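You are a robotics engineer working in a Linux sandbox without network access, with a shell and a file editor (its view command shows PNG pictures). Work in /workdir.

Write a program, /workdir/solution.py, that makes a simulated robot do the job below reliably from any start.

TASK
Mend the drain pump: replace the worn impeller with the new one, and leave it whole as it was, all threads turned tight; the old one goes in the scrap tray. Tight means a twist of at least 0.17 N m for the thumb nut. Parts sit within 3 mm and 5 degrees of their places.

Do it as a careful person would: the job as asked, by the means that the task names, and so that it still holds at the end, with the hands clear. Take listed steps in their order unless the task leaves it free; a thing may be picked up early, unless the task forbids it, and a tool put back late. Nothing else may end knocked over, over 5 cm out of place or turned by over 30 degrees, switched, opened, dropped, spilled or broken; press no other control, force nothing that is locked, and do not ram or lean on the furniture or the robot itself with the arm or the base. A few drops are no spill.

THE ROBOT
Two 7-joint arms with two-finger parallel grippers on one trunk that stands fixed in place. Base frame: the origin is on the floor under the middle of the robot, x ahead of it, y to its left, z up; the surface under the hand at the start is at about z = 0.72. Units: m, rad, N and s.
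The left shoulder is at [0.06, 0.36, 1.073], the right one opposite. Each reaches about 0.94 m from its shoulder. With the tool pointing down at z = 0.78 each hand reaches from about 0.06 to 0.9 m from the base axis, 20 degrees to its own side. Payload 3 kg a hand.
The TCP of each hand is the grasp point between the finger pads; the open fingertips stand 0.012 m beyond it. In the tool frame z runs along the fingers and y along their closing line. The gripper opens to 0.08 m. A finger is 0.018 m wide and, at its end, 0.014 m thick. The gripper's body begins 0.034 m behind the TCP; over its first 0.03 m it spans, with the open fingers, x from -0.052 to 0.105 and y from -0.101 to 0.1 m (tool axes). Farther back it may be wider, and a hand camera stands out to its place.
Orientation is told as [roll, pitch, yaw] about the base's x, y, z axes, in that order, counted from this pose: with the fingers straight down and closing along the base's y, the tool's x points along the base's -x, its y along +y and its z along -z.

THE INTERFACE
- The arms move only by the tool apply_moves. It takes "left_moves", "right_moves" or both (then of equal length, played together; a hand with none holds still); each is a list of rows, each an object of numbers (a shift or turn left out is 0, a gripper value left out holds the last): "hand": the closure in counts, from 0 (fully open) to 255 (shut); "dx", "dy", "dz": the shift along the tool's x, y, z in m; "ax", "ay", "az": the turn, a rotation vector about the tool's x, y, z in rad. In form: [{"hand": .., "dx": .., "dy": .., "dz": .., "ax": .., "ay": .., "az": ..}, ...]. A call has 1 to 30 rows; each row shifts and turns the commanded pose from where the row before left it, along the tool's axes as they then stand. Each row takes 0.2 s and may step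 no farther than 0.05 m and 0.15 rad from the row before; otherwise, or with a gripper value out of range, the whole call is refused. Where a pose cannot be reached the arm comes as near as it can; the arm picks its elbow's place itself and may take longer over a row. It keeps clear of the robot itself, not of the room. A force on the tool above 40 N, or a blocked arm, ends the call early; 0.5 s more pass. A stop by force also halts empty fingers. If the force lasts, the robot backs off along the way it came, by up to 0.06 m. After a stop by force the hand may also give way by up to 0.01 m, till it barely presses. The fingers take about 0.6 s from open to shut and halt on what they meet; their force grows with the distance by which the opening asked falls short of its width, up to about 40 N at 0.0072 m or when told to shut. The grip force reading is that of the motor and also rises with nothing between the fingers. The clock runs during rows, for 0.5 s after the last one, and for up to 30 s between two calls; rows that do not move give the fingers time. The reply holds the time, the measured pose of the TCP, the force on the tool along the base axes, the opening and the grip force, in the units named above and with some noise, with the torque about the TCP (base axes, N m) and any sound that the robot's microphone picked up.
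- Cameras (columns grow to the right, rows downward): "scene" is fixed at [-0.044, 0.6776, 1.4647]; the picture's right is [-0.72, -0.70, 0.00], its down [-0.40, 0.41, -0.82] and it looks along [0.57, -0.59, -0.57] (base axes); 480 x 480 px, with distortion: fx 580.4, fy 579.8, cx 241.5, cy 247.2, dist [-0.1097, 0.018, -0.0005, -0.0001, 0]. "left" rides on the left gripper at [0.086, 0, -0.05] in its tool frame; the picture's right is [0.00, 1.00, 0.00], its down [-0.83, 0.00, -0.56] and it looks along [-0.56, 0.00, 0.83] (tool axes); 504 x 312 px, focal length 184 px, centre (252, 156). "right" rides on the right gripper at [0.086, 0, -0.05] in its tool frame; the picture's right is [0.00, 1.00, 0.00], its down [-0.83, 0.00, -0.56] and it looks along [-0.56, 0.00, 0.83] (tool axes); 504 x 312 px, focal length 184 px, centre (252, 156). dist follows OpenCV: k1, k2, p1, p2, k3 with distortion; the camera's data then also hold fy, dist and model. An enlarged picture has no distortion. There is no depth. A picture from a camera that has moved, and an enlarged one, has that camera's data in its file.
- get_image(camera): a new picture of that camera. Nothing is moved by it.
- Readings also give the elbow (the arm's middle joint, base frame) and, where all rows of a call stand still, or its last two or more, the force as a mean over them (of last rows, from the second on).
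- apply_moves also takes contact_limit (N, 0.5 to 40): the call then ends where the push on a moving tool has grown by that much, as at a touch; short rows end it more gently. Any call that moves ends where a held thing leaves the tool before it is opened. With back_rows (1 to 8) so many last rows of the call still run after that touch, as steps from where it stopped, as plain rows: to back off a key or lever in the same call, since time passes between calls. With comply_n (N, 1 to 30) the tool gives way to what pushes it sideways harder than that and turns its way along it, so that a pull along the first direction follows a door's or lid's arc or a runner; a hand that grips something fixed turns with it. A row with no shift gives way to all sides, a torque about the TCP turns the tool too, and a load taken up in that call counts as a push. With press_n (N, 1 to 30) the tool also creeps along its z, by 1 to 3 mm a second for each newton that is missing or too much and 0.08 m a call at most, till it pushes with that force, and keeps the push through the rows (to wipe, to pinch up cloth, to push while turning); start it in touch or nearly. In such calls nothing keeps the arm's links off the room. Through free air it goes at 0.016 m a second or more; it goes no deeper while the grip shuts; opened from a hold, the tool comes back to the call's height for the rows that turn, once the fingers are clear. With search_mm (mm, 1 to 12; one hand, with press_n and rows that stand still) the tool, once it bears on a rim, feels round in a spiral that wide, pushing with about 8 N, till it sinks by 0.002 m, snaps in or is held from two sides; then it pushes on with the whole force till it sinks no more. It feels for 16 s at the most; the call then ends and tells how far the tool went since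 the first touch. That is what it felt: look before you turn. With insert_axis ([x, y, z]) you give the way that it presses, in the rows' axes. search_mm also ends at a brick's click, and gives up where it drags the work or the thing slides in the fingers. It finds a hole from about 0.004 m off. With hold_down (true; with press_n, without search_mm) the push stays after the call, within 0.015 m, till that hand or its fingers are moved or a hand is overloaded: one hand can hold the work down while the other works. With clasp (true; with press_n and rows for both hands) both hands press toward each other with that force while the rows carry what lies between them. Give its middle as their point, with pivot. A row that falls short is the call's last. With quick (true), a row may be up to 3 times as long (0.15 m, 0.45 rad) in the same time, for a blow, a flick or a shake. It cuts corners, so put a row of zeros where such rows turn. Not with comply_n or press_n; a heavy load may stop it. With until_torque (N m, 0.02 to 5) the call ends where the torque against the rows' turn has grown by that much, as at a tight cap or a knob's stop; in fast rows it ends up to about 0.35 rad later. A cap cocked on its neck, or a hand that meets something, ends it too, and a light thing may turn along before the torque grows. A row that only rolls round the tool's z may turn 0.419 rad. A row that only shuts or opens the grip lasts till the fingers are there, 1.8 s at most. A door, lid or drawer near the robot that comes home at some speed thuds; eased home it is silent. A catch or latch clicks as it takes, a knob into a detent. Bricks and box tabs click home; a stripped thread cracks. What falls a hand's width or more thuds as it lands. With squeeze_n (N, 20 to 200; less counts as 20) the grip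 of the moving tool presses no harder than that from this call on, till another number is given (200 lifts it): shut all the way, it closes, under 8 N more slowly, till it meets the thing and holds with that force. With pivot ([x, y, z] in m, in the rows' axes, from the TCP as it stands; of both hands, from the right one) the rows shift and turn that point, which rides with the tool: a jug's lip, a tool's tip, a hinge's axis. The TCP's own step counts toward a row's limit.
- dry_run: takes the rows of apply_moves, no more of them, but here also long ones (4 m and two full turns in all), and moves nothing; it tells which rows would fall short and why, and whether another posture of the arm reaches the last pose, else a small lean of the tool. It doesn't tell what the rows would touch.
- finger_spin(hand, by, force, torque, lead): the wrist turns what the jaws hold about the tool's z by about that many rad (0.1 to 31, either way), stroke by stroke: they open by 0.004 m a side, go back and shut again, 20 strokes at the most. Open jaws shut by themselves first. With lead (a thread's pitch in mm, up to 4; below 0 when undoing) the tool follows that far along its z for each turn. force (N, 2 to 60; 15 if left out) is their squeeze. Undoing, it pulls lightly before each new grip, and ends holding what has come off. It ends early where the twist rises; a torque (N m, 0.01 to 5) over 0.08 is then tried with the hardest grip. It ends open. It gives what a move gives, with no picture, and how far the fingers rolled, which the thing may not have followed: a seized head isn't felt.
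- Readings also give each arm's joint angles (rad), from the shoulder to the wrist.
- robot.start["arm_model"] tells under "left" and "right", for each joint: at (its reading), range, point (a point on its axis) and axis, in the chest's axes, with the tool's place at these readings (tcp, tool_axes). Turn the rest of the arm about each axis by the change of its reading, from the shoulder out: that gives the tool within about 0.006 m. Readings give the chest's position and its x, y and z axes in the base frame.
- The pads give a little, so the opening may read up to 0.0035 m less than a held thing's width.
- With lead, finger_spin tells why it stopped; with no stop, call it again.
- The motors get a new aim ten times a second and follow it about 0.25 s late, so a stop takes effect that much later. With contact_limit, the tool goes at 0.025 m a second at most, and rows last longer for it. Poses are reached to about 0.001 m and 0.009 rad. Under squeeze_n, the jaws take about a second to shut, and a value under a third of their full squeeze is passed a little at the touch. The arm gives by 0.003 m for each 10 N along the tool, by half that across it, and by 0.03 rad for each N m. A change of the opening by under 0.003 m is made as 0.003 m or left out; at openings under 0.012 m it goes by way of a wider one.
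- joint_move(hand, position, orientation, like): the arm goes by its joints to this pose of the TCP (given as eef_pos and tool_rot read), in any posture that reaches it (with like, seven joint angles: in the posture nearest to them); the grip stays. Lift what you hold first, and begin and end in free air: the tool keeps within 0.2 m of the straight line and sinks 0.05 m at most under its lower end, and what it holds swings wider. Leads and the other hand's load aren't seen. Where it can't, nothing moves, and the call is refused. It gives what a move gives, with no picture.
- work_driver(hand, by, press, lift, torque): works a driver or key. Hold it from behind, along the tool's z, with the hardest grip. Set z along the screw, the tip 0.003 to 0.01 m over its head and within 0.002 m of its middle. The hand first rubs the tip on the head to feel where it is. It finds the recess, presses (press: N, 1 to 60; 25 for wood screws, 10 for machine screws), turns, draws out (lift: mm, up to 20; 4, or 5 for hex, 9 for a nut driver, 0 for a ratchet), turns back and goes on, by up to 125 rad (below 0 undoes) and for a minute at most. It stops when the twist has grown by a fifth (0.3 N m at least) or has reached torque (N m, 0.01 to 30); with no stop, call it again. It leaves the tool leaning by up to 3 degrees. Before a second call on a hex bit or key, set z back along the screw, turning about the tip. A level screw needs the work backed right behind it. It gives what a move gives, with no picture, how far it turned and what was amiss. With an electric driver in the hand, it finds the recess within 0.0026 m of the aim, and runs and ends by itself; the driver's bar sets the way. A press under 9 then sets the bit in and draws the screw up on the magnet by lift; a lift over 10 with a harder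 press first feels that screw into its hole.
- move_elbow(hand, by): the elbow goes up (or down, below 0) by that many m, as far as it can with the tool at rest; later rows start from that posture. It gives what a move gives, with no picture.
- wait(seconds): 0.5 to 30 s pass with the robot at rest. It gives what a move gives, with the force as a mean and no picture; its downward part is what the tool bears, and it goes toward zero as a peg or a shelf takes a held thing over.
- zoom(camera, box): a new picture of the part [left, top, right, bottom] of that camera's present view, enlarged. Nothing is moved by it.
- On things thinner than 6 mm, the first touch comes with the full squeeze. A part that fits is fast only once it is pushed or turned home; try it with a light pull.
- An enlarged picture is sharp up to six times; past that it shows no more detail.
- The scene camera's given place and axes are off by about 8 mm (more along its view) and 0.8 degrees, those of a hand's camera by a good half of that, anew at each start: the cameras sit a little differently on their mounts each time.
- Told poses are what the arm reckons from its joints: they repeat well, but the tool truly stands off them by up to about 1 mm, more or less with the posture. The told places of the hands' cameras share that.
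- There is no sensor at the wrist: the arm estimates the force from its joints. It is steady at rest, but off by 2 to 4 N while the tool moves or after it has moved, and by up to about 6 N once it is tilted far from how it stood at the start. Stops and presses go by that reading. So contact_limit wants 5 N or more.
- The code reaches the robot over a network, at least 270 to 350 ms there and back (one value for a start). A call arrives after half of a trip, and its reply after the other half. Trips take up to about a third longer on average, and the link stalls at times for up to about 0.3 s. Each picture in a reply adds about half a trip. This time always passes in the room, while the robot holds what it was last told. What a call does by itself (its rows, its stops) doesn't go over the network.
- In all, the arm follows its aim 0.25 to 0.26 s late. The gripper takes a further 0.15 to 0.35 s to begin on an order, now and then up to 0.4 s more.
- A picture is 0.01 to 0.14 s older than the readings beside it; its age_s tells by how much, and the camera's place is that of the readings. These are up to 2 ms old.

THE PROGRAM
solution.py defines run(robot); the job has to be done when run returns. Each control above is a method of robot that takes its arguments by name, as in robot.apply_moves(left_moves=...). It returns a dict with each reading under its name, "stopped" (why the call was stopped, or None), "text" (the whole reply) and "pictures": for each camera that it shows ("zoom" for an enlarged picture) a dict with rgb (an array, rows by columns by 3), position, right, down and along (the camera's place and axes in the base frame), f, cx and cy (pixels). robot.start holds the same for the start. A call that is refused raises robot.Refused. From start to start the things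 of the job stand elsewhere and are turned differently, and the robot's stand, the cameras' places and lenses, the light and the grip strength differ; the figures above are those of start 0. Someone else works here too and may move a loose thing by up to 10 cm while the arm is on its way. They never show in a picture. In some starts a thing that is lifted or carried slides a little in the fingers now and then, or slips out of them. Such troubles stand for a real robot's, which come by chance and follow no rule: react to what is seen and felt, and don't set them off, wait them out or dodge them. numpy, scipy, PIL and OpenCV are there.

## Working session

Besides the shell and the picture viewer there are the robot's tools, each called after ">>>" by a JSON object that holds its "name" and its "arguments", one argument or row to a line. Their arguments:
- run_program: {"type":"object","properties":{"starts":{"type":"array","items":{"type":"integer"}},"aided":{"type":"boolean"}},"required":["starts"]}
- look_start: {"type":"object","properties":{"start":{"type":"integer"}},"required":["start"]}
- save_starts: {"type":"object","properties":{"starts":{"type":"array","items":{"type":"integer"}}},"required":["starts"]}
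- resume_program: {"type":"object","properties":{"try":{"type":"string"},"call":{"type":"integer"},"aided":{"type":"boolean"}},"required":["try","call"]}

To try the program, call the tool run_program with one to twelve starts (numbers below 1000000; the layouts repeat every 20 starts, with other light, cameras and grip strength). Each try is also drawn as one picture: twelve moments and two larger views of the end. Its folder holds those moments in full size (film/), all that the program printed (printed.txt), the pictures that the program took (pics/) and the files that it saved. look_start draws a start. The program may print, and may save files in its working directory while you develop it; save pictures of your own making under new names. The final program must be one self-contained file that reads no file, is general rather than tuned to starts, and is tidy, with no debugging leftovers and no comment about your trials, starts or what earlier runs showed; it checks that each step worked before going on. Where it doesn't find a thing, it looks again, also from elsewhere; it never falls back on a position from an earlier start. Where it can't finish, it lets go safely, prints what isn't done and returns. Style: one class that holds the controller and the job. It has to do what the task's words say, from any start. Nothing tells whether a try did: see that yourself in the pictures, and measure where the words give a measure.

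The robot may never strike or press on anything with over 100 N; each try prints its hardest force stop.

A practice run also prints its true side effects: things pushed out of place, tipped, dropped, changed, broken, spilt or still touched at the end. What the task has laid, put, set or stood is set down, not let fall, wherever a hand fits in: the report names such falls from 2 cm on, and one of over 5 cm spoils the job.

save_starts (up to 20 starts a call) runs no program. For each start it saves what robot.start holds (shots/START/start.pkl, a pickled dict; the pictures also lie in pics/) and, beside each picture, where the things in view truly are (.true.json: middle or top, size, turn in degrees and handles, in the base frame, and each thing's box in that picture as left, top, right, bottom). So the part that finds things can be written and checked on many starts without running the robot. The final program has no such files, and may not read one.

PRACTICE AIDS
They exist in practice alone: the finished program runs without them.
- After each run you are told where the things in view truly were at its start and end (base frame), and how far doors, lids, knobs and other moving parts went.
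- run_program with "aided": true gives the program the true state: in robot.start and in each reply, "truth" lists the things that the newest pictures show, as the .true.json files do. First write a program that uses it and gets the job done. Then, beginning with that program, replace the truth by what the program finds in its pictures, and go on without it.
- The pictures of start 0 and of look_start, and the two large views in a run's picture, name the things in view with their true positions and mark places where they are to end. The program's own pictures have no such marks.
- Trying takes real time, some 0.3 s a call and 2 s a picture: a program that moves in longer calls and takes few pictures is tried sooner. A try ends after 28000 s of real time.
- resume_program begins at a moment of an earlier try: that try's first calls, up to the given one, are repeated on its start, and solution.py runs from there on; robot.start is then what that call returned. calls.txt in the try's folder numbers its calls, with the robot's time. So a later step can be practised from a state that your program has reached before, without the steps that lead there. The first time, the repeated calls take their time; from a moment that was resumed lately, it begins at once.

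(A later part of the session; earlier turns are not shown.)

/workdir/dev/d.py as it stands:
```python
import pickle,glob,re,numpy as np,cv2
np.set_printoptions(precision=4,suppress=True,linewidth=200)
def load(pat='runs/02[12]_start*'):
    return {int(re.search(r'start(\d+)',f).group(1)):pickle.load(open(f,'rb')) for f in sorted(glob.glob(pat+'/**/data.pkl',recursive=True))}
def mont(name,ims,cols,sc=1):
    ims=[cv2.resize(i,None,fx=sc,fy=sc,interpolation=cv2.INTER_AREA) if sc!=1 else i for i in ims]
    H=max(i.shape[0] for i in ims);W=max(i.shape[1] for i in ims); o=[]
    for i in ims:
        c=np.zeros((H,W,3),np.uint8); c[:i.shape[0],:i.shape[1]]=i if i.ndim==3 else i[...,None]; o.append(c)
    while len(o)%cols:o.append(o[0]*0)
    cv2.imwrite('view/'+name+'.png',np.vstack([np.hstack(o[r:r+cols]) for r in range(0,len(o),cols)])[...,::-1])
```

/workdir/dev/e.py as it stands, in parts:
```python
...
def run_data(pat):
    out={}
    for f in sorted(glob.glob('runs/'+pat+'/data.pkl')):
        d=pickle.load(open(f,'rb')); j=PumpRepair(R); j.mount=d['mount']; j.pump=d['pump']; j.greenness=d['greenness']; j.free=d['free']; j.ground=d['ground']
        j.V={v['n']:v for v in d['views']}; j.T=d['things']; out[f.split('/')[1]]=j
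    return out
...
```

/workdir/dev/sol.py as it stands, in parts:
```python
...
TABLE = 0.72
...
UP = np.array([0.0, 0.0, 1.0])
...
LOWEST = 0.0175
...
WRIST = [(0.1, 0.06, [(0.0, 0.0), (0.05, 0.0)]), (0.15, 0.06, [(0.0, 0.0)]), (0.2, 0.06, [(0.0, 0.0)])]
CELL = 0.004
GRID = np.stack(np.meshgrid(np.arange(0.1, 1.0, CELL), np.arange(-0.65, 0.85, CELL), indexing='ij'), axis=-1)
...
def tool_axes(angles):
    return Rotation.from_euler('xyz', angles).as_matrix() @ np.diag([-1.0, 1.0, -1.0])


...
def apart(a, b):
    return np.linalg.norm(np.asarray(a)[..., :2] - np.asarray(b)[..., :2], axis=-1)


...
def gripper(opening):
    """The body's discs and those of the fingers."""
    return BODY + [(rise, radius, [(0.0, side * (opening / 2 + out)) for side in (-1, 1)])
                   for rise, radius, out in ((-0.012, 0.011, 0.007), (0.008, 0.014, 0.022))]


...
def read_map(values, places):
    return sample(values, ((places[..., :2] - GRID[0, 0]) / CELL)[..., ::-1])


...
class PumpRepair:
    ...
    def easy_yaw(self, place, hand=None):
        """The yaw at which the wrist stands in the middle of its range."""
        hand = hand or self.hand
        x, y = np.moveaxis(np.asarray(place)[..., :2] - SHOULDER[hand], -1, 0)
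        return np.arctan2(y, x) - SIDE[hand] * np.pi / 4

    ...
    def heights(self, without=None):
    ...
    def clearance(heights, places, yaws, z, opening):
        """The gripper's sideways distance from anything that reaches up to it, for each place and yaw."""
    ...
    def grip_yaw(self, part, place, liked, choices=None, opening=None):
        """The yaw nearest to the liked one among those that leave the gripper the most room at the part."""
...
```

>>> {"name": "run_program", "arguments": {
  "starts": [40,41,42,43,44,46,47,48,51,55],
  "aided": true
}}

```text
start 40: the program ran to its end; ended at 1425 s after 484 calls; force stops 0; side effects: none; picture: runs/049_start40/film.png
truly, at the start (base frame, m): new impeller middle [0.424, -0.059, 0.735], turned -13.0 degrees; yellow strainer middle [0.39, 0.13, 0.809], turned -90.0 degrees; grey pump cover middle [0.405, 0.13, 0.822], turned -90.0 degrees; thumb nut middle [0.45, 0.13, 0.801], turned -90.0 degrees; thumb nut middle [0.36, 0.182, 0.801], turned -90.0 degrees; thumb nut middle [0.36, 0.078, 0.801], turned -90.0 degrees; scrap tray top [0.289, -0.008, 0.724], turned -2.0 degrees; pump leaflet middle [0.597, 0.064, 0.853], turned -88.0 degrees; scrap tray middle [0.289, -0.008, 0.735], turned -2.0 degrees
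truly, at the end (base frame, m): new impeller middle [0.391, -0.006, 0.735], turned -75.0 degrees; wear plate middle [0.473, 0.478, 0.731], turned -89.0 degrees; yellow strainer middle [0.435, 0.25, 0.742], turned -89.0 degrees; grey pump cover middle [0.367, -0.23, 0.755], turned -90.0 degrees; red shaft cap middle [0.569, 0.405, 0.727], turned -91.0 degrees; thumb nut middle [0.497, 0.394, 0.729], turned 62.0 degrees; thumb nut middle [0.461, 0.322, 0.729], turned 99.0 degrees; thumb nut middle [0.244, 0.13, 0.729], turned -32.0 degrees; worn impeller middle [0.292, -0.006, 0.739], turned -44.0 degrees; scrap tray top [0.289, -0.008, 0.724], turned -2.0 degrees
Trying again: the strainer slipped out of the fingers.
Trying again: the worn impeller slipped out of the fingers.
Trying again: the new impeller slipped out of the fingers.
Stopped: the fingers cannot get at the new impeller. Not done: fit the new impeller; refit shaft cap; refit wear plate; refit strainer; refit cover; refit thumb nut 1; refit thumb nut 2; refit thumb nut 3; tighten thumb nut 3; tighten thumb nut 2; tighten thumb nut 1.

start 41: the program ran to its end; ended at 1818 s after 659 calls; force stops 0; side effects: none; picture: runs/049_start41/film.png
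truly, at the start (base frame, m): new impeller middle [0.419, -0.045, 0.735], turned -81.0 degrees; grey pump cover middle [0.405, 0.08, 0.822], turned -90.0 degrees; thumb nut middle [0.45, 0.08, 0.801], turned -90.0 degrees; thumb nut middle [0.36, 0.132, 0.801], turned -90.0 degrees; thumb nut middle [0.36, 0.028, 0.801], turned -90.0 degrees; scrap tray top [0.551, -0.145, 0.724], turned -57.0 degrees; pump leaflet middle [0.646, 0.212, 0.853], turned -78.0 degrees; scrap tray middle [0.551, -0.145, 0.735], turned -57.0 degrees
truly, at the end (base frame, m): new impeller middle [0.501, 0.05, 0.735], turned -169.0 degrees; yellow strainer middle [0.46, 0.19, 0.742], turned 180.0 degrees; grey pump cover middle [0.343, -0.207, 0.755], turned -91.0 degrees; red shaft cap middle [0.245, -0.11, 0.727], turned -90.0 degrees; thumb nut middle [0.268, -0.038, 0.729], turned -80.0 degrees; thumb nut middle [0.46, 0.263, 0.729], turned 128.0 degrees; thumb nut middle [0.243, 0.033, 0.729], turned -1.0 degrees; worn impeller middle [0.551, -0.142, 0.739], turned 44.0 degrees; scrap tray top [0.551, -0.145, 0.724], turned -57.0 degrees
Trying again: the thumb nut 1 slipped out of the fingers.
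Trying again: the cover slipped out of the fingers.
Trying again: the worn impeller slipped out of the fingers.
Trying again: the new impeller slipped out of the fingers.
Stopped: there is no room to stand the new impeller up. Not done: fit the new impeller; refit shaft cap; refit wear plate; refit strainer; refit cover; refit thumb nut 1; refit thumb nut 2; refit thumb nut 3; tighten thumb nut 3; tighten thumb nut 2; tighten thumb nut 1.

start 42: the program ran to its end; ended at 3279 s after 1193 calls; force stops 1, the hardest at 43 N; side effects: none; picture: runs/049_start42/film.png
truly, at the start (base frame, m): new impeller middle [0.501, 0.249, 0.735], turned 116.0 degrees; yellow strainer middle [0.39, 0.23, 0.809], turned -90.0 degrees; grey pump cover middle [0.405, 0.23, 0.822], turned -90.0 degrees; thumb nut middle [0.45, 0.23, 0.801], turned -90.0 degrees; thumb nut middle [0.36, 0.282, 0.801], turned -90.0 degrees; thumb nut middle [0.36, 0.178, 0.801], turned -90.0 degrees; scrap tray top [0.395, 0.031, 0.724], turned -113.0 degrees; pump leaflet middle [0.74, 0.216, 0.853], turned -98.0 degrees; scrap tray middle [0.395, 0.031, 0.735], turned -113.0 degrees
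truly, at the end (base frame, m): yellow strainer middle [0.39, 0.23, 0.809], turned -90.0 degrees; grey pump cover middle [0.406, 0.23, 0.822], turned -90.0 degrees; thumb nut middle [0.45, 0.23, 0.801], turned -161.0 degrees; thumb nut middle [0.36, 0.282, 0.801], turned -40.0 degrees; thumb nut middle [0.36, 0.178, 0.801], turned -101.0 degrees; worn impeller middle [0.392, 0.029, 0.739], turned 43.0 degrees; scrap tray top [0.395, 0.031, 0.724], turned -113.0 degrees
Trying again: the shaft cap slipped out of the fingers.
Trying again: the worn impeller slipped out of the fingers.
Trying again: the new impeller slipped out of the fingers.
Trying again: the shaft cap slipped out of the fingers.
Trying again: the cover slipped out of the fingers.
Trying again: the thumb nut 3 has to be gripped anew.
The pump is mended.

start 43: the program ran to its end; ended at 1037 s after 327 calls; force stops 0; side effects: none; picture: runs/049_start43/film.png
truly, at the start (base frame, m): new impeller middle [0.422, -0.173, 0.735], turned 66.0 degrees; yellow strainer middle [0.44, 0.13, 0.809], turned -90.0 degrees; grey pump cover middle [0.455, 0.13, 0.822], turned -90.0 degrees; thumb nut middle [0.5, 0.13, 0.801], turned -90.0 degrees; thumb nut middle [0.41, 0.182, 0.801], turned -90.0 degrees; thumb nut middle [0.41, 0.078, 0.801], turned -90.0 degrees; scrap tray top [0.389, -0.061, 0.724], turned 9.0 degrees; pump leaflet middle [0.73, -0.004, 0.853], turned -100.0 degrees; scrap tray middle [0.389, -0.061, 0.735], turned 9.0 degrees
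truly, at the end (base frame, m): new impeller middle [0.422, -0.173, 0.735], turned 66.0 degrees; wear plate middle [0.497, 0.406, 0.731], turned -90.0 degrees; yellow strainer middle [0.496, 0.25, 0.742], turned 180.0 degrees; grey pump cover middle [0.571, 0.022, 0.755], turned -90.0 degrees; red shaft cap middle [0.533, 0.219, 0.727], turned -134.0 degrees; thumb nut middle [0.569, 0.249, 0.729], turned -108.0 degrees; thumb nut middle [0.484, 0.322, 0.729], turned 125.0 degrees; thumb nut middle [0.304, 0.058, 0.729], turned 1.0 degrees; worn impeller middle [0.44, 0.13, 0.779], turned -90.0 degrees; scrap tray top [0.389, -0.061, 0.724], turned 9.0 degrees
Trying again: the shaft cap slipped out of the fingers.
Stopped: the fingers cannot get at the shaft cap. Not done: take off shaft cap; scrap the worn impeller; fit the new impeller; refit shaft cap; refit wear plate; refit strainer; refit cover; refit thumb nut 1; refit thumb nut 2; refit thumb nut 3; tighten thumb nut 3; tighten thumb nut 2; tighten thumb nut 1.

start 44: the program ran to its end; ended at 1125 s after 377 calls; force stops 0; side effects: none; picture: runs/049_start44/film.png
truly, at the start (base frame, m): new impeller middle [0.557, 0.119, 0.735], turned -37.0 degrees; grey pump cover middle [0.455, 0.08, 0.822], turned -90.0 degrees; thumb nut middle [0.5, 0.08, 0.801], turned -90.0 degrees; thumb nut middle [0.41, 0.132, 0.801], turned -90.0 degrees; thumb nut middle [0.41, 0.028, 0.801], turned -90.0 degrees; scrap tray top [0.377, -0.092, 0.724], turned 0.0 degrees; pump leaflet middle [0.742, 0.07, 0.853], turned -96.0 degrees; scrap tray middle [0.377, -0.092, 0.735], turned 0.0 degrees
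truly, at the end (base frame, m): new impeller middle [0.557, 0.119, 0.735], turned -37.0 degrees; wear plate middle [0.399, 0.226, 0.731], turned -135.0 degrees; yellow strainer middle [0.519, -0.099, 0.742], turned -90.0 degrees; grey pump cover middle [0.595, 0.346, 0.755], turned -90.0 degrees; red shaft cap middle [0.4, 0.194, 0.736], turned -92.0 degrees; thumb nut middle [0.567, -0.039, 0.729], turned -133.0 degrees; thumb nut middle [0.473, 0.273, 0.729], turned 55.0 degrees; thumb nut middle [0.292, 0.045, 0.729], turned -79.0 degrees; worn impeller middle [0.44, 0.08, 0.779], turned -90.0 degrees; scrap tray top [0.377, -0.092, 0.724], turned 0.0 degrees
Trying again: the shaft cap slipped out of the fingers.
Stopped: the shaft cap is not to be found. Not done: take off shaft cap; scrap the worn impeller; fit the new impeller; refit shaft cap; refit wear plate; refit strainer; refit cover; refit thumb nut 1; refit thumb nut 2; refit thumb nut 3; tighten thumb nut 3; tighten thumb nut 2; tighten thumb nut 1.

start 46: the program ran to its end; ended at 376 s after 129 calls; force stops 0; side effects: none; picture: runs/049_start46/film.png
truly, at the start (base frame, m): new impeller middle [0.346, 0.157, 0.735], turned 34.0 degrees; grey pump cover middle [0.455, 0.18, 0.822], turned -90.0 degrees; thumb nut middle [0.5, 0.18, 0.801], turned -90.0 degrees; thumb nut middle [0.41, 0.232, 0.801], turned -90.0 degrees; thumb nut middle [0.41, 0.128, 0.801], turned -90.0 degrees; scrap tray top [0.478, -0.057, 0.724], turned 142.0 degrees; scrap tray middle [0.478, -0.057, 0.735], turned 142.0 degrees; pump leaflet middle [0.736, 0.293, 0.853], turned -108.0 degrees
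truly, at the end (base frame, m): new impeller middle [0.346, 0.157, 0.735], turned 34.0 degrees; yellow strainer middle [0.44, 0.18, 0.809], turned -90.0 degrees; grey pump cover middle [0.455, 0.18, 0.822], turned -90.0 degrees; thumb nut middle [0.575, 0.152, 0.731], turned -97.0 degrees; thumb nut middle [0.41, 0.232, 0.801], turned -90.0 degrees; thumb nut middle [0.41, 0.128, 0.801], turned -90.0 degrees; scrap tray top [0.478, -0.057, 0.724], turned 142.0 degrees
Trying again: the thumb nut 1 slipped out of the fingers.
Stopped: the fingers cannot get at the thumb nut 1. Not done: take off thumb nut 1; take off thumb nut 2; take off thumb nut 3; take off cover; take off strainer; take off wear plate; take off shaft cap; scrap the worn impeller; fit the new impeller; refit shaft cap; refit wear plate; refit strainer; refit cover; refit thumb nut 1; refit thumb nut 2; refit thumb nut 3; tighten thumb nut 3; tighten thumb nut 2; tighten thumb nut 1.

start 47: the program ran to its end; ended at 2887 s after 952 calls; force stops 0; side effects: none; picture: runs/049_start47/film.png
truly, at the start (base frame, m): new impeller middle [0.459, 0.133, 0.735], turned -31.0 degrees; grey pump cover middle [0.605, 0.13, 0.822], turned -90.0 degrees; thumb nut middle [0.65, 0.13, 0.801], turned -90.0 degrees; thumb nut middle [0.56, 0.182, 0.801], turned -90.0 degrees; thumb nut middle [0.56, 0.078, 0.801], turned -90.0 degrees; scrap tray top [0.603, -0.206, 0.724], turned -22.0 degrees; scrap tray middle [0.603, -0.206, 0.735], turned -22.0 degrees; pump leaflet middle [0.803, 0.238, 0.853], turned -83.0 degrees
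truly, at the end (base frame, m): grey pump cover middle [0.606, 0.13, 0.822], turned -90.0 degrees; thumb nut middle [0.65, 0.13, 0.801], turned -106.0 degrees; thumb nut middle [0.56, 0.182, 0.801], turned 17.0 degrees; thumb nut middle [0.56, 0.078, 0.801], turned -24.0 degrees; worn impeller middle [0.605, -0.206, 0.739], turned -164.0 degrees; scrap tray top [0.603, -0.206, 0.724], turned -22.0 degrees
Trying again: the worn impeller slipped out of the fingers.
Trying again: the new impeller slipped out of the fingers.
Trying again: the shaft cap slipped out of the fingers.
Trying again: the strainer slipped out of the fingers.
The pump is mended.

start 48: the program ran to its end; ended at 423 s after 150 calls; force stops 0; side effects: none; picture: runs/049_start48/film.png
truly, at the start (base frame, m): new impeller middle [0.325, -0.006, 0.735], turned -73.0 degrees; grey pump cover middle [0.405, 0.18, 0.822], turned -90.0 degrees; thumb nut middle [0.45, 0.18, 0.801], turned -90.0 degrees; thumb nut middle [0.36, 0.232, 0.801], turned -90.0 degrees; thumb nut middle [0.36, 0.128, 0.801], turned -90.0 degrees; scrap tray top [0.422, -0.13, 0.724], turned -167.0 degrees; pump leaflet middle [0.655, 0.194, 0.853], turned -91.0 degrees; scrap tray middle [0.422, -0.13, 0.735], turned -167.0 degrees
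truly, at the end (base frame, m): grey pump cover middle [0.405, 0.18, 0.822], turned -90.0 degrees; thumb nut middle [0.516, 0.225, 0.729], turned -81.0 degrees
Trying again: the thumb nut 1 slipped out of the fingers.
Trying again: the thumb nut 1 slipped out of the fingers.
Stopped: the fingers cannot get at the thumb nut 1. Not done: take off thumb nut 1; take off thumb nut 2; take off thumb nut 3; take off cover; take off strainer; take off wear plate; take off shaft cap; scrap the worn impeller; fit the new impeller; refit shaft cap; refit wear plate; refit strainer; refit cover; refit thumb nut 1; refit thumb nut 2; refit thumb nut 3; tighten thumb nut 3; tighten thumb nut 2; tighten thumb nut 1.

start 51: the program ran to its end; ended at 1344 s after 458 calls; force stops 2, the hardest at 72 N; side effects: none; picture: runs/049_start51/film.png
truly, at the start (base frame, m): new impeller middle [0.499, 0.382, 0.735], turned 57.0 degrees; yellow strainer middle [0.44, 0.23, 0.809], turned -90.0 degrees; grey pump cover middle [0.455, 0.23, 0.822], turned -90.0 degrees; thumb nut middle [0.5, 0.23, 0.801], turned -90.0 degrees; thumb nut middle [0.41, 0.282, 0.801], turned -90.0 degrees; thumb nut middle [0.41, 0.178, 0.801], turned -90.0 degrees; scrap tray top [0.351, 0.057, 0.724], turned 127.0 degrees; scrap tray middle [0.351, 0.057, 0.735], turned 127.0 degrees; pump leaflet middle [0.659, 0.339, 0.853], turned -90.0 degrees
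truly, at the end (base frame, m): new impeller middle [0.44, 0.23, 0.779], turned 30.0 degrees; wear plate middle [0.484, -0.026, 0.731], turned -90.0 degrees; yellow strainer middle [0.436, 0.573, 0.742], turned -61.0 degrees; grey pump cover middle [0.643, -0.002, 0.755], turned -90.0 degrees; red shaft cap middle [0.474, 0.305, 0.727], turned -50.0 degrees; thumb nut middle [0.52, 0.059, 0.729], turned 112.0 degrees; thumb nut middle [0.473, 0.502, 0.729], turned 121.0 degrees; thumb nut middle [0.29, 0.19, 0.729], turned 15.0 degrees; worn impeller middle [0.333, 0.092, 0.739], turned -80.0 degrees; scrap tray top [0.351, 0.057, 0.724], turned 127.0 degrees; pump leaflet middle [0.659, 0.339, 0.853], turned -90.0 degrees
Trying again: the strainer slipped out of the fingers.
Trying again: the worn impeller slipped out of the fingers.
Trying again: the left hand was stopped on its way.
Trying again: the shaft cap slipped out of the fingers.
Stopped: the fingers cannot get at the shaft cap. Not done: refit shaft cap; refit wear plate; refit strainer; refit cover; refit thumb nut 1; refit thumb nut 2; refit thumb nut 3; tighten thumb nut 3; tighten thumb nut 2; tighten thumb nut 1.

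start 55: the program ran to its end; ended at 340 s after 111 calls; force stops 0; side effects: none; picture: runs/049_start55/film.png
truly, at the start (base frame, m): new impeller middle [0.67, 0.057, 0.735], turned -104.0 degrees; yellow strainer middle [0.54, -0.02, 0.809], turned -90.0 degrees; grey pump cover middle [0.555, -0.02, 0.822], turned -90.0 degrees; thumb nut middle [0.6, -0.02, 0.801], turned -90.0 degrees; thumb nut middle [0.51, 0.032, 0.801], turned -90.0 degrees; thumb nut middle [0.51, -0.072, 0.801], turned -90.0 degrees; scrap tray top [0.69, -0.1, 0.724], turned 12.0 degrees
truly, at the end (base frame, m): new impeller middle [0.67, 0.057, 0.735], turned -104.0 degrees; yellow strainer middle [0.54, -0.02, 0.809], turned -90.0 degrees; grey pump cover middle [0.555, -0.02, 0.822], turned -90.0 degrees; thumb nut middle [0.589, 0.052, 0.729], turned 13.0 degrees; thumb nut middle [0.51, 0.032, 0.801], turned -90.0 degrees; thumb nut middle [0.51, -0.072, 0.801], turned -90.0 degrees; scrap tray top [0.69, -0.1, 0.724], turned 12.0 degrees
Trying again: the thumb nut 1 slipped out of the fingers.
Stopped: the fingers cannot get at the thumb nut 1. Not done: take off thumb nut 1; take off thumb nut 2; take off thumb nut 3; take off cover; take off strainer; take off wear plate; take off shaft cap; scrap the worn impeller; fit the new impeller; refit shaft cap; refit wear plate; refit strainer; refit cover; refit thumb nut 1; refit thumb nut 2; refit thumb nut 3; tighten thumb nut 3; tighten thumb nut 2; tighten thumb nut 1.
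```

```bash
cd /workdir/runs; for s in 40 41 43 44 46 48 51 55; do echo "### $s"; grep "DROP" 049_start$s/log.txt | tail -1 | cut -c1-170; grep "way_in\|turning_place" 049_start$s/log.txt | tail -2 | cut -c1-190; grep "fit how_it" 049_start$s/log.txt | tail -3 | cut -c1-170; done
```

```text
### 40
  DROP ('new impeller', 'lower_into_seat') [423.8, 4.8, 820.0] tilt 0.75 [([0.391, -0.006, 0.735], 0)] #459
    turning_place left ['new impeller'] -> (array([0.64 , 0.514, 0.72 ]), np.float64(-0.7876685811065351)) tcp [392.1, -6.0, 880.0] yaw -35.3 F [0.7, -1.1, 1.2] w 0.0799 g 0.1  
    way_in raised RuntimeError('the fingers cannot get at the new impeller') #481
      fit how_it_lies pic 76 #481 [391.3, -6.1, 720.5] d [-0.67, -0.13, 0.49] yaw -0.0 lean 0.1 q 0.92 [([0.391, -0.006, 0.735], -75.0, 0)]
      fit how_it_lies pic 76 #481 [363.7, 10.0, 742.3] d [-0.4, -0.03, -0.08] yaw 179.8 lean 112.5 q 0.42 
      fit how_it_lies pic 76 #481 [390.7, 20.8, 744.0] d [0.19, 0.09, 0.38] yaw 52.6 lean 124.7 q 0.37 
### 41
  DROP near ('new impeller', 'lower_into_seat') [499.0, 48.9, 762.0] pitch 0.00 #647
    way_in left ['new impeller', [0.499, 0.0489, 0.762], 0.0268] -> (np.float64(-3.201852092606046), 0.0) tcp [418.8, -46.1, 754.3] yaw -96.4 F [-0.1, -0.2, 0.1] w 0.015 g 37.9  
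    turning_place raised RuntimeError('there is no room to stand the new impeller up') #657
      fit how_it_lies pic 83 #657 [500.8, 50.2, 720.4] d [-0.16, -0.47, 0.41] yaw -0.0 lean 0.1 q 0.90 [([0.501, 0.05, 0.735], -169.0, 0)]
      fit how_it_lies pic 83 #657 [498.4, 53.8, 742.3] d [0.46, -0.44, -0.07] yaw -141.8 lean 112.0 q 0.17 [([0.501, 0.05, 0.735], -169.0, 0)]
      fit how_it_lies pic 83 #657 [500.8, 44.6, 743.4] d [0.23, 0.04, -0.22] yaw -82.1 lean 124.5 q 0.28 [([0.501, 0.05, 0.735], -169.0, 0)]
### 43
  DROP ('shaft cap', 'park') [619.7, 220.1, 819.9] tilt 0.72 [([0.533, 0.219, 0.727], 0)] #303
    turning_place left ['shaft cap'] -> (array([0.664, 0.37 , 0.72 ]), np.float64(1.0637523300834015)) tcp [536.1, 217.8, 879.5] yaw -4.4 F [-0.7, -0.2, -1.6] w 0.0794 g 0.1  
    way_in raised RuntimeError('the fingers cannot get at the shaft cap') #325
      fit how_it_lies pic 48 #325 [532.9, 219.4, 721.2] d [-0.07, 0.36, 1.15] yaw 0.1 lean 1.3 q 0.89 [([0.533, 0.219, 0.727], -134.0, 0)]
      fit how_it_lies pic 48 #325 [532.0, 227.1, 729.0] d [-0.18, 0.37, 0.39] yaw -73.7 lean 89.6 q 0.40 [([0.533, 0.219, 0.727], -134.0, 0)]
      fit how_it_lies pic 48 #325 [532.6, 219.4, 734.9] d [-0.44, 0.36, 0.98] yaw -179.8 lean 178.6 q 0.75 [([0.533, 0.219, 0.727], -134.0, 0)]
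### 44
  DROP ('shaft cap', 'park') [487.7, 193.2, 819.8] tilt 0.54 [([0.4, 0.194, 0.736], 0)] #308
      fit how_it_lies pic 62 #370 [403.7, 193.5, 720.3] d [-0.3, -0.52, 0.32] yaw -0.0 lean 0.3 q 0.19 [([0.4, 0.194, 0.736], -92.0, 0)]
      fit how_it_lies pic 62 #370 [395.2, 187.3, 728.9] d [-0.1, -0.26, 0.3] yaw -108.2 lean 90.7 q 0.36 [([0.4, 0.194, 0.736], -92.0, 0)]
      fit how_it_lies pic 62 #370 [400.2, 194.0, 733.3] d [0.21, -0.04, -0.61] yaw 179.9 lean 179.5 q 0.31 [([0.4, 0.194, 0.736], -92.0, 0)]
### 46
  DROP ('nut', 'park') [556.4, 225.9, 843.6] tilt 0.73 [([0.575, 0.152, 0.731], 45)] #105
    turning_place left ['thumb nut 1'] -> (array([0.532, 0.382, 0.72 ]), np.float64(1.093774010964198)) tcp [571.9, 153.9, 879.9] yaw -9.7 F [-2.2, -1.6, 2.7] w 0.08 g 0.1  
    way_in raised RuntimeError('the fingers cannot get at the thumb nut 1') #127
      fit how_it_lies pic 28 #127 [568.3, 150.4, 725.0] d [0.82, 0.17, 0.5] yaw 17.2 lean 46.2 q 0.66 [([0.575, 0.152, 0.731], -97.0, 45)]
      fit how_it_lies pic 28 #127 [578.5, 179.7, 732.4] d [0.24, 0.35, 0.21] yaw 159.0 lean 92.0 q 0.21 
      fit how_it_lies pic 28 #127 [574.3, 151.7, 737.1] d [0.27, -0.26, -0.29] yaw -179.7 lean 178.9 q 0.29 [([0.575, 0.152, 0.731], -97.0, 45)]
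### 48
  DROP ('nut', 'park') [490.4, 35.9, 820.8] tilt 0.67 [] #99
    turning_place left ['thumb nut 1'] -> (array([0.436, 0.61 , 0.72 ]), np.float64(-0.4604234482595059)) tcp [508.3, 221.2, 880.6] yaw -5.0 F [-1.7, 1.3, 1.0] w 0.0798 g 0.1  
    way_in raised RuntimeError('the fingers cannot get at the thumb nut 1') #148
      fit how_it_lies pic 30 #148 [522.9, 219.5, 723.8] d [0.43, 0.03, -0.71] yaw 129.1 lean 50.3 q 0.38 [([0.516, 0.225, 0.729], -81.0, 180)]
      fit how_it_lies pic 30 #148 [528.1, 224.6, 731.9] d [-0.17, -0.14, -0.25] yaw 173.0 lean 89.4 q 0.40 [([0.516, 0.225, 0.729], -81.0, 180)]
      fit how_it_lies pic 30 #148 [516.2, 225.0, 737.6] d [-0.12, 0.12, 0.24] yaw -180.0 lean 179.7 q 0.60 [([0.516, 0.225, 0.729], -81.0, 180)]
### 51
  DROP near ('shaft cap', 'lower_into_seat') [482.0, 312.5, 743.0] pitch 0.45 #446
    turning_place left ['shaft cap'] -> (array([ 0.328, -0.146,  0.72 ]), np.float64(-0.03651795671802471)) tcp [481.3, 312.4, 879.5] yaw 5.8 F [-0.1, -0.6, -0.2] w 0.0798 g 0.1  
    way_in raised RuntimeError('the fingers cannot get at the shaft cap') #456
      fit how_it_lies pic 63 #456 [473.5, 305.0, 721.1] d [0.31, -0.27, 1.13] yaw -0.0 lean 1.3 q 0.76 [([0.474, 0.305, 0.727], -50.0, 0)]
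      fit how_it_lies pic 63 #456 [471.5, 298.5, 728.5] d [-0.76, 0.12, -0.12] yaw 77.5 lean 89.9 q 0.46 [([0.474, 0.305, 0.727], -50.0, 0)]
      fit how_it_lies pic 63 #456 [473.2, 305.1, 734.8] d [-0.0, -0.15, 0.87] yaw -179.7 lean 178.8 q 0.68 [([0.474, 0.305, 0.727], -50.0, 0)]
### 55
    turning_place left ['thumb nut 1'] -> (array([0.592, 0.19 , 0.72 ]), np.float64(0.737903883575356)) tcp [591.9, 49.9, 879.8] yaw -18.1 F [-1.0, -0.2, -0.5] w 0.0802 g 0.0  
    way_in raised RuntimeError('the fingers cannot get at the thumb nut 1') #109
      fit how_it_lies pic 28 #109 [584.9, 41.8, 725.1] d [-0.47, 0.11, 0.6] yaw 65.0 lean 48.9 q 0.41 [([0.589, 0.052, 0.729], 13.0, 180)]
      fit how_it_lies pic 28 #109 [595.6, 42.4, 731.7] d [0.23, -0.21, -0.53] yaw 135.8 lean 89.3 q 0.36 [([0.589, 0.052, 0.729], 13.0, 180)]
      fit how_it_lies pic 28 #109 [588.9, 51.1, 737.5] d [-0.07, 0.1, 0.11] yaw -180.0 lean 179.2 q 0.68 [([0.589, 0.052, 0.729], 13.0, 180)]
```

```bash
cd /workdir/dev; cat > t9.py <<'E'
from e import *
J=run_data('049_start*'); ims=[]
for s,nm in ((40,'new impeller'),(43,'shaft cap'),(46,'thumb nut 1'),(48,'thumb nut 1'),(51,'shaft cap'),(55,'thumb nut 1'),(41,'new impeller'),(44,'shaft cap')):
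    j=J['049_start%d'%s]; j.things=j.T; j.hand='left'; p=[t for t in j.T if t['name']==nm][0]
    H=j.heights(p); ax=j.pump['left'][0]
    im=np.dstack([np.clip(H/0.14,0,1)*255,(H>0.001)*120,(~j.free)*120]).astype(np.uint8)
    c=((p['at'][:2]-GRID[0,0])/CELL).astype(int); im=cv2.resize(im,None,fx=3,fy=3,interpolation=0)
    cv2.circle(im,(int(c[1]*3+1),int(c[0]*3+1)),int(p['radius']/CELL*3),(255,255,255),1)
    a=((ax[:2]-GRID[0,0])/CELL*3).astype(int); im=im[max(a[0]-170,0):a[0]+230,a[1]-190:a[1]+190][::-1,::-1].copy(); cv2.putText(im,str(s),(3,14),0,0.5,(255,255,0),1); ims.append(im)
    print(s,p['at'],apart(p['at'],ax))
mont('t9',ims,4)
E
python3 t9.py
```

```text
40 [ 0.3913 -0.0061  0.72  ] 0.136195198417028
43 [0.5328 0.2194 0.72  ] 0.12884617848215774
46 [0.5745 0.1523 0.72  ] 0.13790715693426062
48 [0.5161 0.225  0.72  ] 0.13381089900848514
51 [0.4734 0.3051 0.72  ] 0.08206855987669934
55 [0.589 0.051 0.72 ] 0.08645352785523235
41 [0.5008 0.0502 0.72  ] 0.11490420520049804
44 [0.4881 0.1929 0.72  ] 0.12250165849431874
```

View /workdir/view/t9.png

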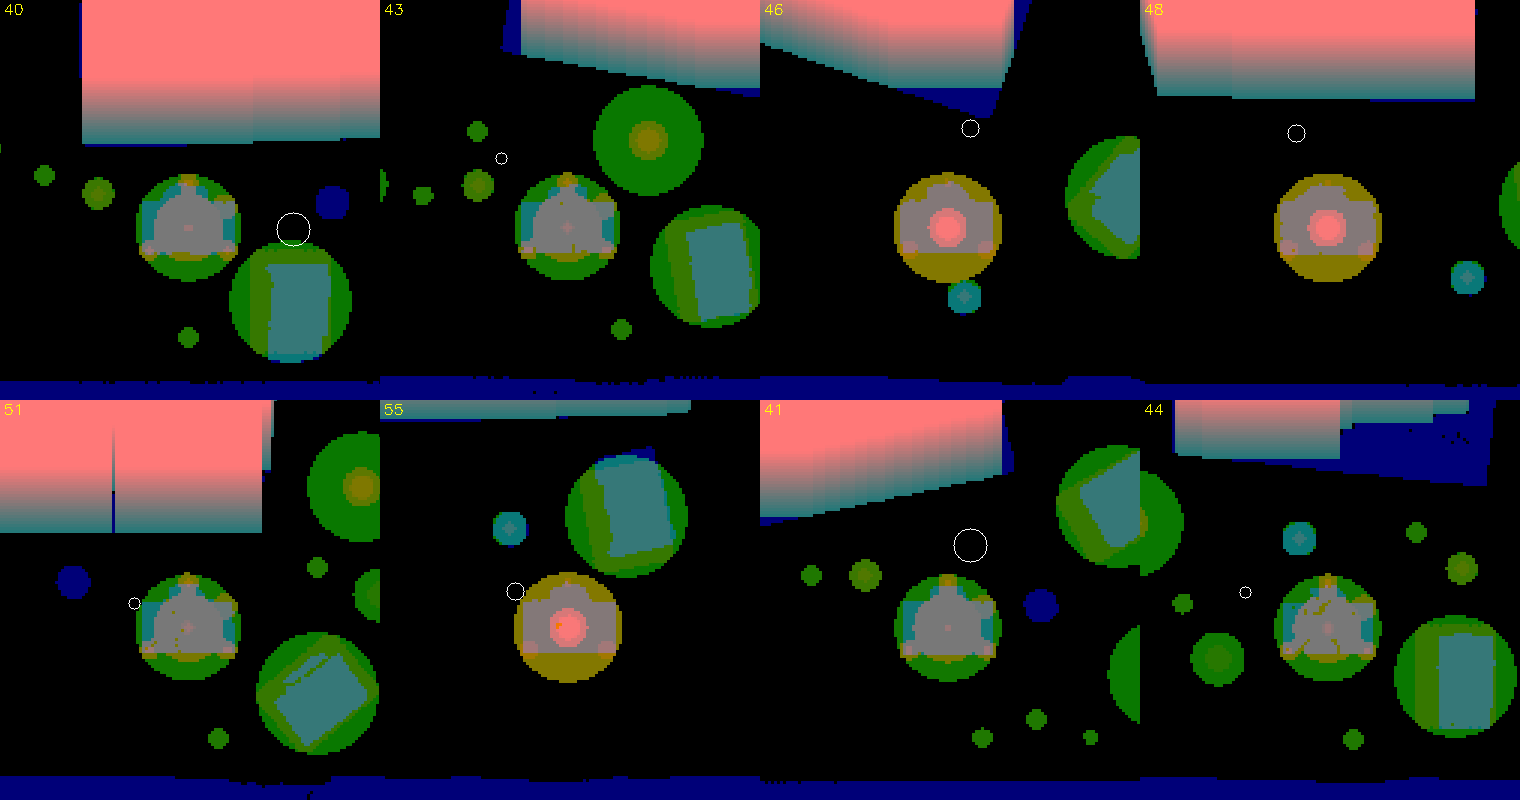

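```bash
cd /workdir/dev; cat > t10.py <<'E'
from e import *
J=run_data('049_start*')
def why(H,place,yaw,pitch,opening,margin):
    disc = np.array([(r * np.cos(a), r * np.sin(a), 0) for r in (0.5, 1) for a in np.arange(48) * np.pi / 24]); o=[]
    for k,(rise, radius, centres) in enumerate(gripper(opening) + WRIST):
        pts=np.vstack([(x, y, margin / 2 - rise) + (radius + margin) * disc for x,y in centres]); pts=place+pts@tool_axes([0,pitch,yaw]).T
        bad=read_map(H,pts)>=np.maximum(pts[:,2]-TABLE,0.006)
        if bad.any(): o.append((k,int(bad.sum()),pts[bad][0].round(3).tolist()))
    return o
for s,nm in ((40,'new impeller'),(43,'shaft cap'),(46,'thumb nut 1'),(48,'thumb nut 1'),(41,'new impeller')):
    j=J['049_start%d'%s]; j.things=j.T; j.hand='left'; p=[t for t in j.T if t['name']==nm][0]
    H=j.heights(p); y=j.grip_yaw(p,p['at'],0.0)
    print(s,p['at'],'yaw %.0f easy %.0f'%(np.degrees(y),np.degrees(j.easy_yaw(p['at']))),j.clearance(H,p['at'][None],np.array([y]),TABLE+p['grip'],p['opening']),why(H,p['at']+p['grip']*UP,y,0,p['opening'],0.004))
    g=p['at']+LOWEST*UP; res=[]
    for pitch in (0,-0.42,0.45,0.65):
        w=[(sum(x[1] for x in why(H,g,y,pitch,2*p['radius']+0.014,0.003)),y) for y in np.linspace(-3.14,3.14,33)]; n,y=min(w)
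        print('   ',pitch,'%.0f'%np.degrees(y),why(H,g,y,pitch,2*p['radius']+0.014,0.003))
E
python3 t10.py
```

```text
40 [ 0.3913 -0.0061  0.72  ] yaw -20 easy -93 [0.014] [(0, 6, [0.393, 0.086, 0.786])]
    0 -180 [(0, 25, [0.405, 0.074, 0.77])]
    -0.42 157 [(0, 4, [0.419, 0.084, 0.777]), (2, 12, [0.363, -0.048, 0.727])]
    0.45 -22 [(0, 4, [0.42, 0.084, 0.777]), (2, 12, [0.36, -0.033, 0.731])]
    0.65 -22 [(0, 2, [0.428, 0.081, 0.778]), (2, 13, [0.359, -0.033, 0.735])]
43 [0.5328 0.2194 0.72  ] yaw -80 easy -62 [0.0033] [(0, 1, [0.452, 0.174, 0.767]), (2, 4, [0.5, 0.227, 0.721]), (3, 4, [0.492, 0.23, 0.741])]
    0 101 [(0, 1, [0.453, 0.174, 0.77]), (3, 2, [0.495, 0.229, 0.744])]
    -0.42 -180 [(2, 8, [0.515, 0.24, 0.731])]
    0.45 0 [(2, 8, [0.514, 0.242, 0.731])]
    0.65 -11 [(3, 4, [0.557, 0.255, 0.732])]
46 [0.5745 0.1523 0.72  ] yaw 30 easy -67 [-0.0088] [(0, 16, [0.509, 0.195, 0.77])]
    0 34 [(0, 16, [0.507, 0.192, 0.77])]
    -0.42 34 [(0, 34, [0.509, 0.17, 0.753]), (4, 3, [0.444, 0.111, 0.787])]
    0.45 -180 [(1, 9, [0.507, 0.157, 0.751])]
    0.65 -169 [(1, 12, [0.505, 0.147, 0.737]), (4, 8, [0.469, 0.123, 0.778]), (5, 5, [0.438, 0.157, 0.823])]
48 [0.5161 0.225  0.72  ] yaw -30 easy -61 [-0.0099] [(0, 29, [0.451, 0.182, 0.77])]
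    0 -22 [(0, 19, [0.458, 0.173, 0.77])]
    -0.42 -34 [(0, 52, [0.453, 0.183, 0.76])]
    0.45 -180 [(1, 12, [0.459, 0.19, 0.756])]
    0.65 -135 [(1, 15, [0.462, 0.197, 0.746]), (4, 9, [0.448, 0.179, 0.799]), (5, 5, [0.397, 0.16, 0.825])]
41 [0.5008 0.0502 0.72  ] yaw 10 easy -80 [0.0056] [(0, 33, [0.459, 0.086, 0.786])]
    0 146 [(1, 9, [0.457, 0.075, 0.779])]
    -0.42 135 [(0, 5, [0.592, 0.1, 0.76])]
    0.45 -34 []
    0.65 -22 []
```

```bash
cd /workdir/runs; grep -B7 -A3 "passed its limit" 049_start51/log.txt | cut -c1-250; echo; grep -B3 "passed its limit" 049_start42/log.txt | cut -c1-250; grep -h "find_tray\|fell_into" 049_*/log.txt | cut -c1-110
```

```text
      fit measure pic 53 #368 [499.0, 381.9, 720.3] d [0.01, 0.01, 0.12] yaw -3.1 lean 0.0 q 0.93 [([0.499, 0.382, 0.735], 57.0, 0)]
      fit measure pic 54 #376 [499.1, 382.0, 720.1] d [0.04, 0.1, 0.09] yaw -3.3 lean 0.0 q 0.90 [([0.499, 0.382, 0.735], 57.0, 0)]
    feel_down left [0.754, 10, 0.003] -> False tcp [499.0, 382.3, 754.5] yaw 11.6 F [-2.2, -0.7, 0.6] w 0.0273 g 0.1  
      fit note_hold pic 55 #379 [498.9, 382.3, 720.2] d [-0.1, -0.13, 0.07] yaw -4.1 lean 0.0 q 0.83 [([0.499, 0.382, 0.735], 57.0, 0)]
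      fit look_at_hold pic 55 #379 [498.7, 382.3, 720.4] d [-0.2, -0.01, 0.24] yaw -4.1 lean 0.1 q 0.84 [([0.499, 0.382, 0.735], 57.0, 0)]
    note_hold left ['new impeller', 0.0003] -> None tcp [499.0, 382.3, 754.5] yaw 11.6 F [-2.1, -0.7, 0.6] w 0.0148 g 33.7  off [-0.06, -0.11, 34.34]
    way_in left ['new impeller', [0.4568, 0.3392, 0.762], 0.0268] -> (np.float64(-0.8378037460105096), 0.0) tcp [499.0, 382.3, 754.5] yaw 11.6 F [-2.1, -0.7, 0.6] w 0.0148 g 33.7  
      ! #387 apply_moves stopped in row 3 (left hand): the force on the tool passed its limit at 72 N (the readings are from after the stop); the commanded [0.4569, 0.339, 0.7705] [-1.3, 2.0, 2.6] 0.0148
    travel raised LookupError('the left hand was stopped on its way') #387
== fit the new impeller t 1182.0 #387
    travel left [[0.44, 0.2305, 0.7643], -0.2417] -> None tcp [440.1, 230.2, 850.5] yaw -13.7 F [0.1, -1.1, 0.0] w 0.0148 g 32.9 q [-0.26, 0.05, 0.58, 2.72, -0.08, 0.38, 0.14] 
      fit look_at_hold pic 56 #395 [440.3, 230.9, 807.5] d [-0.37, 0.28, 0.32] yaw -30.0 lean 0.1 q 0.83 [([0.441, 0.231, 0.822], 31.0, 1)]
    hold_is_unchanged left ['new impeller'] -> True tcp [440.4, 230.7, 841.5] yaw -14.2 F [-2.1, 1.0, 0.2] w 0.0148 g 33.1  
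      ! #397 apply_moves stopped in row 11 (left hand): the force on the tool changed by as much as was asked; the commanded pose now lies on the row's lin [0.4408, 0.2301, 0.8329] [-0.4, -1.9, -0.3] 0.0148
    feel_down left [0.7906, 12, 0.0008] -> True tcp [440.8, 230.2, 832.9] yaw -14.2 F [-0.4, -2.2, -0.3] w 0.0148 g 33.2  
      fit stands_proud pic 57 #401 [440.0, 230.6, 799.2] d [-0.04, 0.05, -0.09] yaw -30.0 lean 0.0 q 0.73 [([0.441, 0.23, 0.814], 30.0, 2)]
    stands_proud left ['new impeller', [0.44, 0.2305, 0.7643]] -> 0.0349 tcp [439.5, 230.2, 849.9] yaw -13.7 F [-2.1, 0.0, -1.1] w 0.0267 g 0.1  
      ! #411 apply_moves stopped in row 29 (left hand): the force on the tool passed its limit at 43 N (the readings are from after the stop); the commande [0.4409, 0.2301, 0.7893] [0.8, 0.4, -0.6] 0.0217
    feel_down left [0.7759, 25, 0.0007] -> True tcp [440.8, 230.3, 789.2] yaw -13.7 F [-0.9, 0.9, 1.9] w 0.0217 g 0.2  
      fit stands_proud pic 58 #414 [440.0, 230.3, 764.2] d [-0.04, -0.25, 0.41] yaw -30.2 lean 0.0 q 0.80 [([0.44, 0.23, 0.779], 30.0, 0)]
    stands_proud left ['new impeller', [0.44, 0.2305, 0.7643]] -> -0.0001 tcp [439.7, 230.5, 850.1] yaw -13.8 F [-1.1, 0.3, -0.4] w 0.0267 g 0.0  

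    feel_down left [0.79, 12, 0.0008] -> True tcp [389.5, 230.1, 832.6] yaw 13.9 F [1.6, 0.5, 1.6] w 0.0147 g 44.3  
      fit stands_proud pic 98 #671 [389.1, 230.0, 799.0] d [0.01, -0.19, 0.24] yaw -30.0 lean 0.0 q 0.82 [([0.39, 0.23, 0.813], 150.0, 0)]
    stands_proud left ['new impeller', [0.3891, 0.2302, 0.7643]] -> 0.0347 tcp [388.6, 230.5, 850.9] yaw 13.9 F [0.3, 0.8, -0.5] w 0.0266 g 0.0  
      ! #681 apply_moves stopped in row 29 (left hand): the force on the tool passed its limit at 43 N (the readings are from after the stop); the commande [0.3891, 0.2299, 0.7894] [2.0, 1.2, 0.7] 0.0217
    fell_into_tray left ['worn impeller'] -> False tcp [567.6, 405.3, 900.0] yaw -0.3 F [0.9, 0.5, 0.6] w 0.03
    fell_into_tray left ['worn impeller'] -> False tcp [288.0, -5.8, 879.9] yaw -45.8 F [-0.9, 0.4, 1.9] w 0.0
    find_tray right [] -> 0.0233 tcp [287.7, -5.5, 801.0] yaw 0.1 F [0.1, 0.6, -0.4] w 0.0148 g 41.6  
    find_tray right [] -> 0.0268 tcp [318.0, -18.4, 999.8] yaw -39.1 F [0.9, 0.7, 1.1] w 0.0147 g 40.9  
    find_tray right [] -> 0.004 tcp [291.9, -5.4, 952.2] yaw -0.2 F [1.3, -0.2, 0.4] w 0.0147 g 41.2  
    find_tray right [] -> 0.004 tcp [291.5, -6.8, 899.8] yaw -0.2 F [0.4, -0.2, -0.9] w 0.0267 g 0.0  
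    fell_into_tray left ['worn impeller'] -> False tcp [243.6, -110.2, 899.7] yaw 0.0 F [0.3, 0.3, 1.1] w 0.03
    fell_into_tray right ['worn impeller'] -> False tcp [510.4, -41.6, 899.7] yaw 5.9 F [-0.4, -0.8, -0.4] w 0
    find_tray right [] -> 0.0057 tcp [551.3, -141.9, 802.4] yaw 0.0 F [0.6, -1.4, -1.2] w 0.0147 g 37.6  
    find_tray right [] -> 0.004 tcp [551.8, -141.4, 900.3] yaw 0.0 F [-0.4, -1.3, -0.9] w 0.0268 g 0.0  
    fell_into_tray left ['worn impeller'] -> False tcp [255.3, -1.8, 899.4] yaw 0.0 F [-0.5, 0.9, 0.9] w 0.031
    fell_into_tray left ['worn impeller'] -> False tcp [391.7, 29.7, 880.5] yaw -32.6 F [0.7, 0.8, 1.3] w 0.07
    find_tray left [] -> 0.0057 tcp [391.6, 29.9, 802.0] yaw -0.4 F [-0.5, -0.3, 1.6] w 0.0147 g 43.6  
    find_tray left [] -> 0.004 tcp [390.8, 29.6, 899.7] yaw -0.4 F [-0.3, 0.9, -0.2] w 0.0266 g 0.1  
    fell_into_tray left ['worn impeller'] -> False tcp [496.0, 406.5, 900.4] yaw 0.0 F [1.1, 1.1, -0.8] w 0.03
    fell_into_tray right ['worn impeller'] -> False tcp [538.5, 31.9, 900.1] yaw 95.6 F [2.0, 0.3, -2.0] w 0.0
    find_tray right [] -> 0.004 tcp [604.9, -205.3, 801.8] yaw 0.0 F [-1.1, -1.4, -3.4] w 0.0149 g 37.1  
    find_tray right [] -> 0.004 tcp [604.0, -205.7, 899.8] yaw 0.0 F [0.0, -0.6, -1.4] w 0.027 g 0.0  
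    fell_into_tray left ['worn impeller'] -> False tcp [509.2, 609.7, 900.1] yaw -0.1 F [-1.5, 0.1, -0.6] w 0.
    fell_into_tray right ['worn impeller'] -> True tcp [352.1, 58.0, 879.9] yaw 157.2 F [-1.2, -0.6, 0.5] w 0.
```

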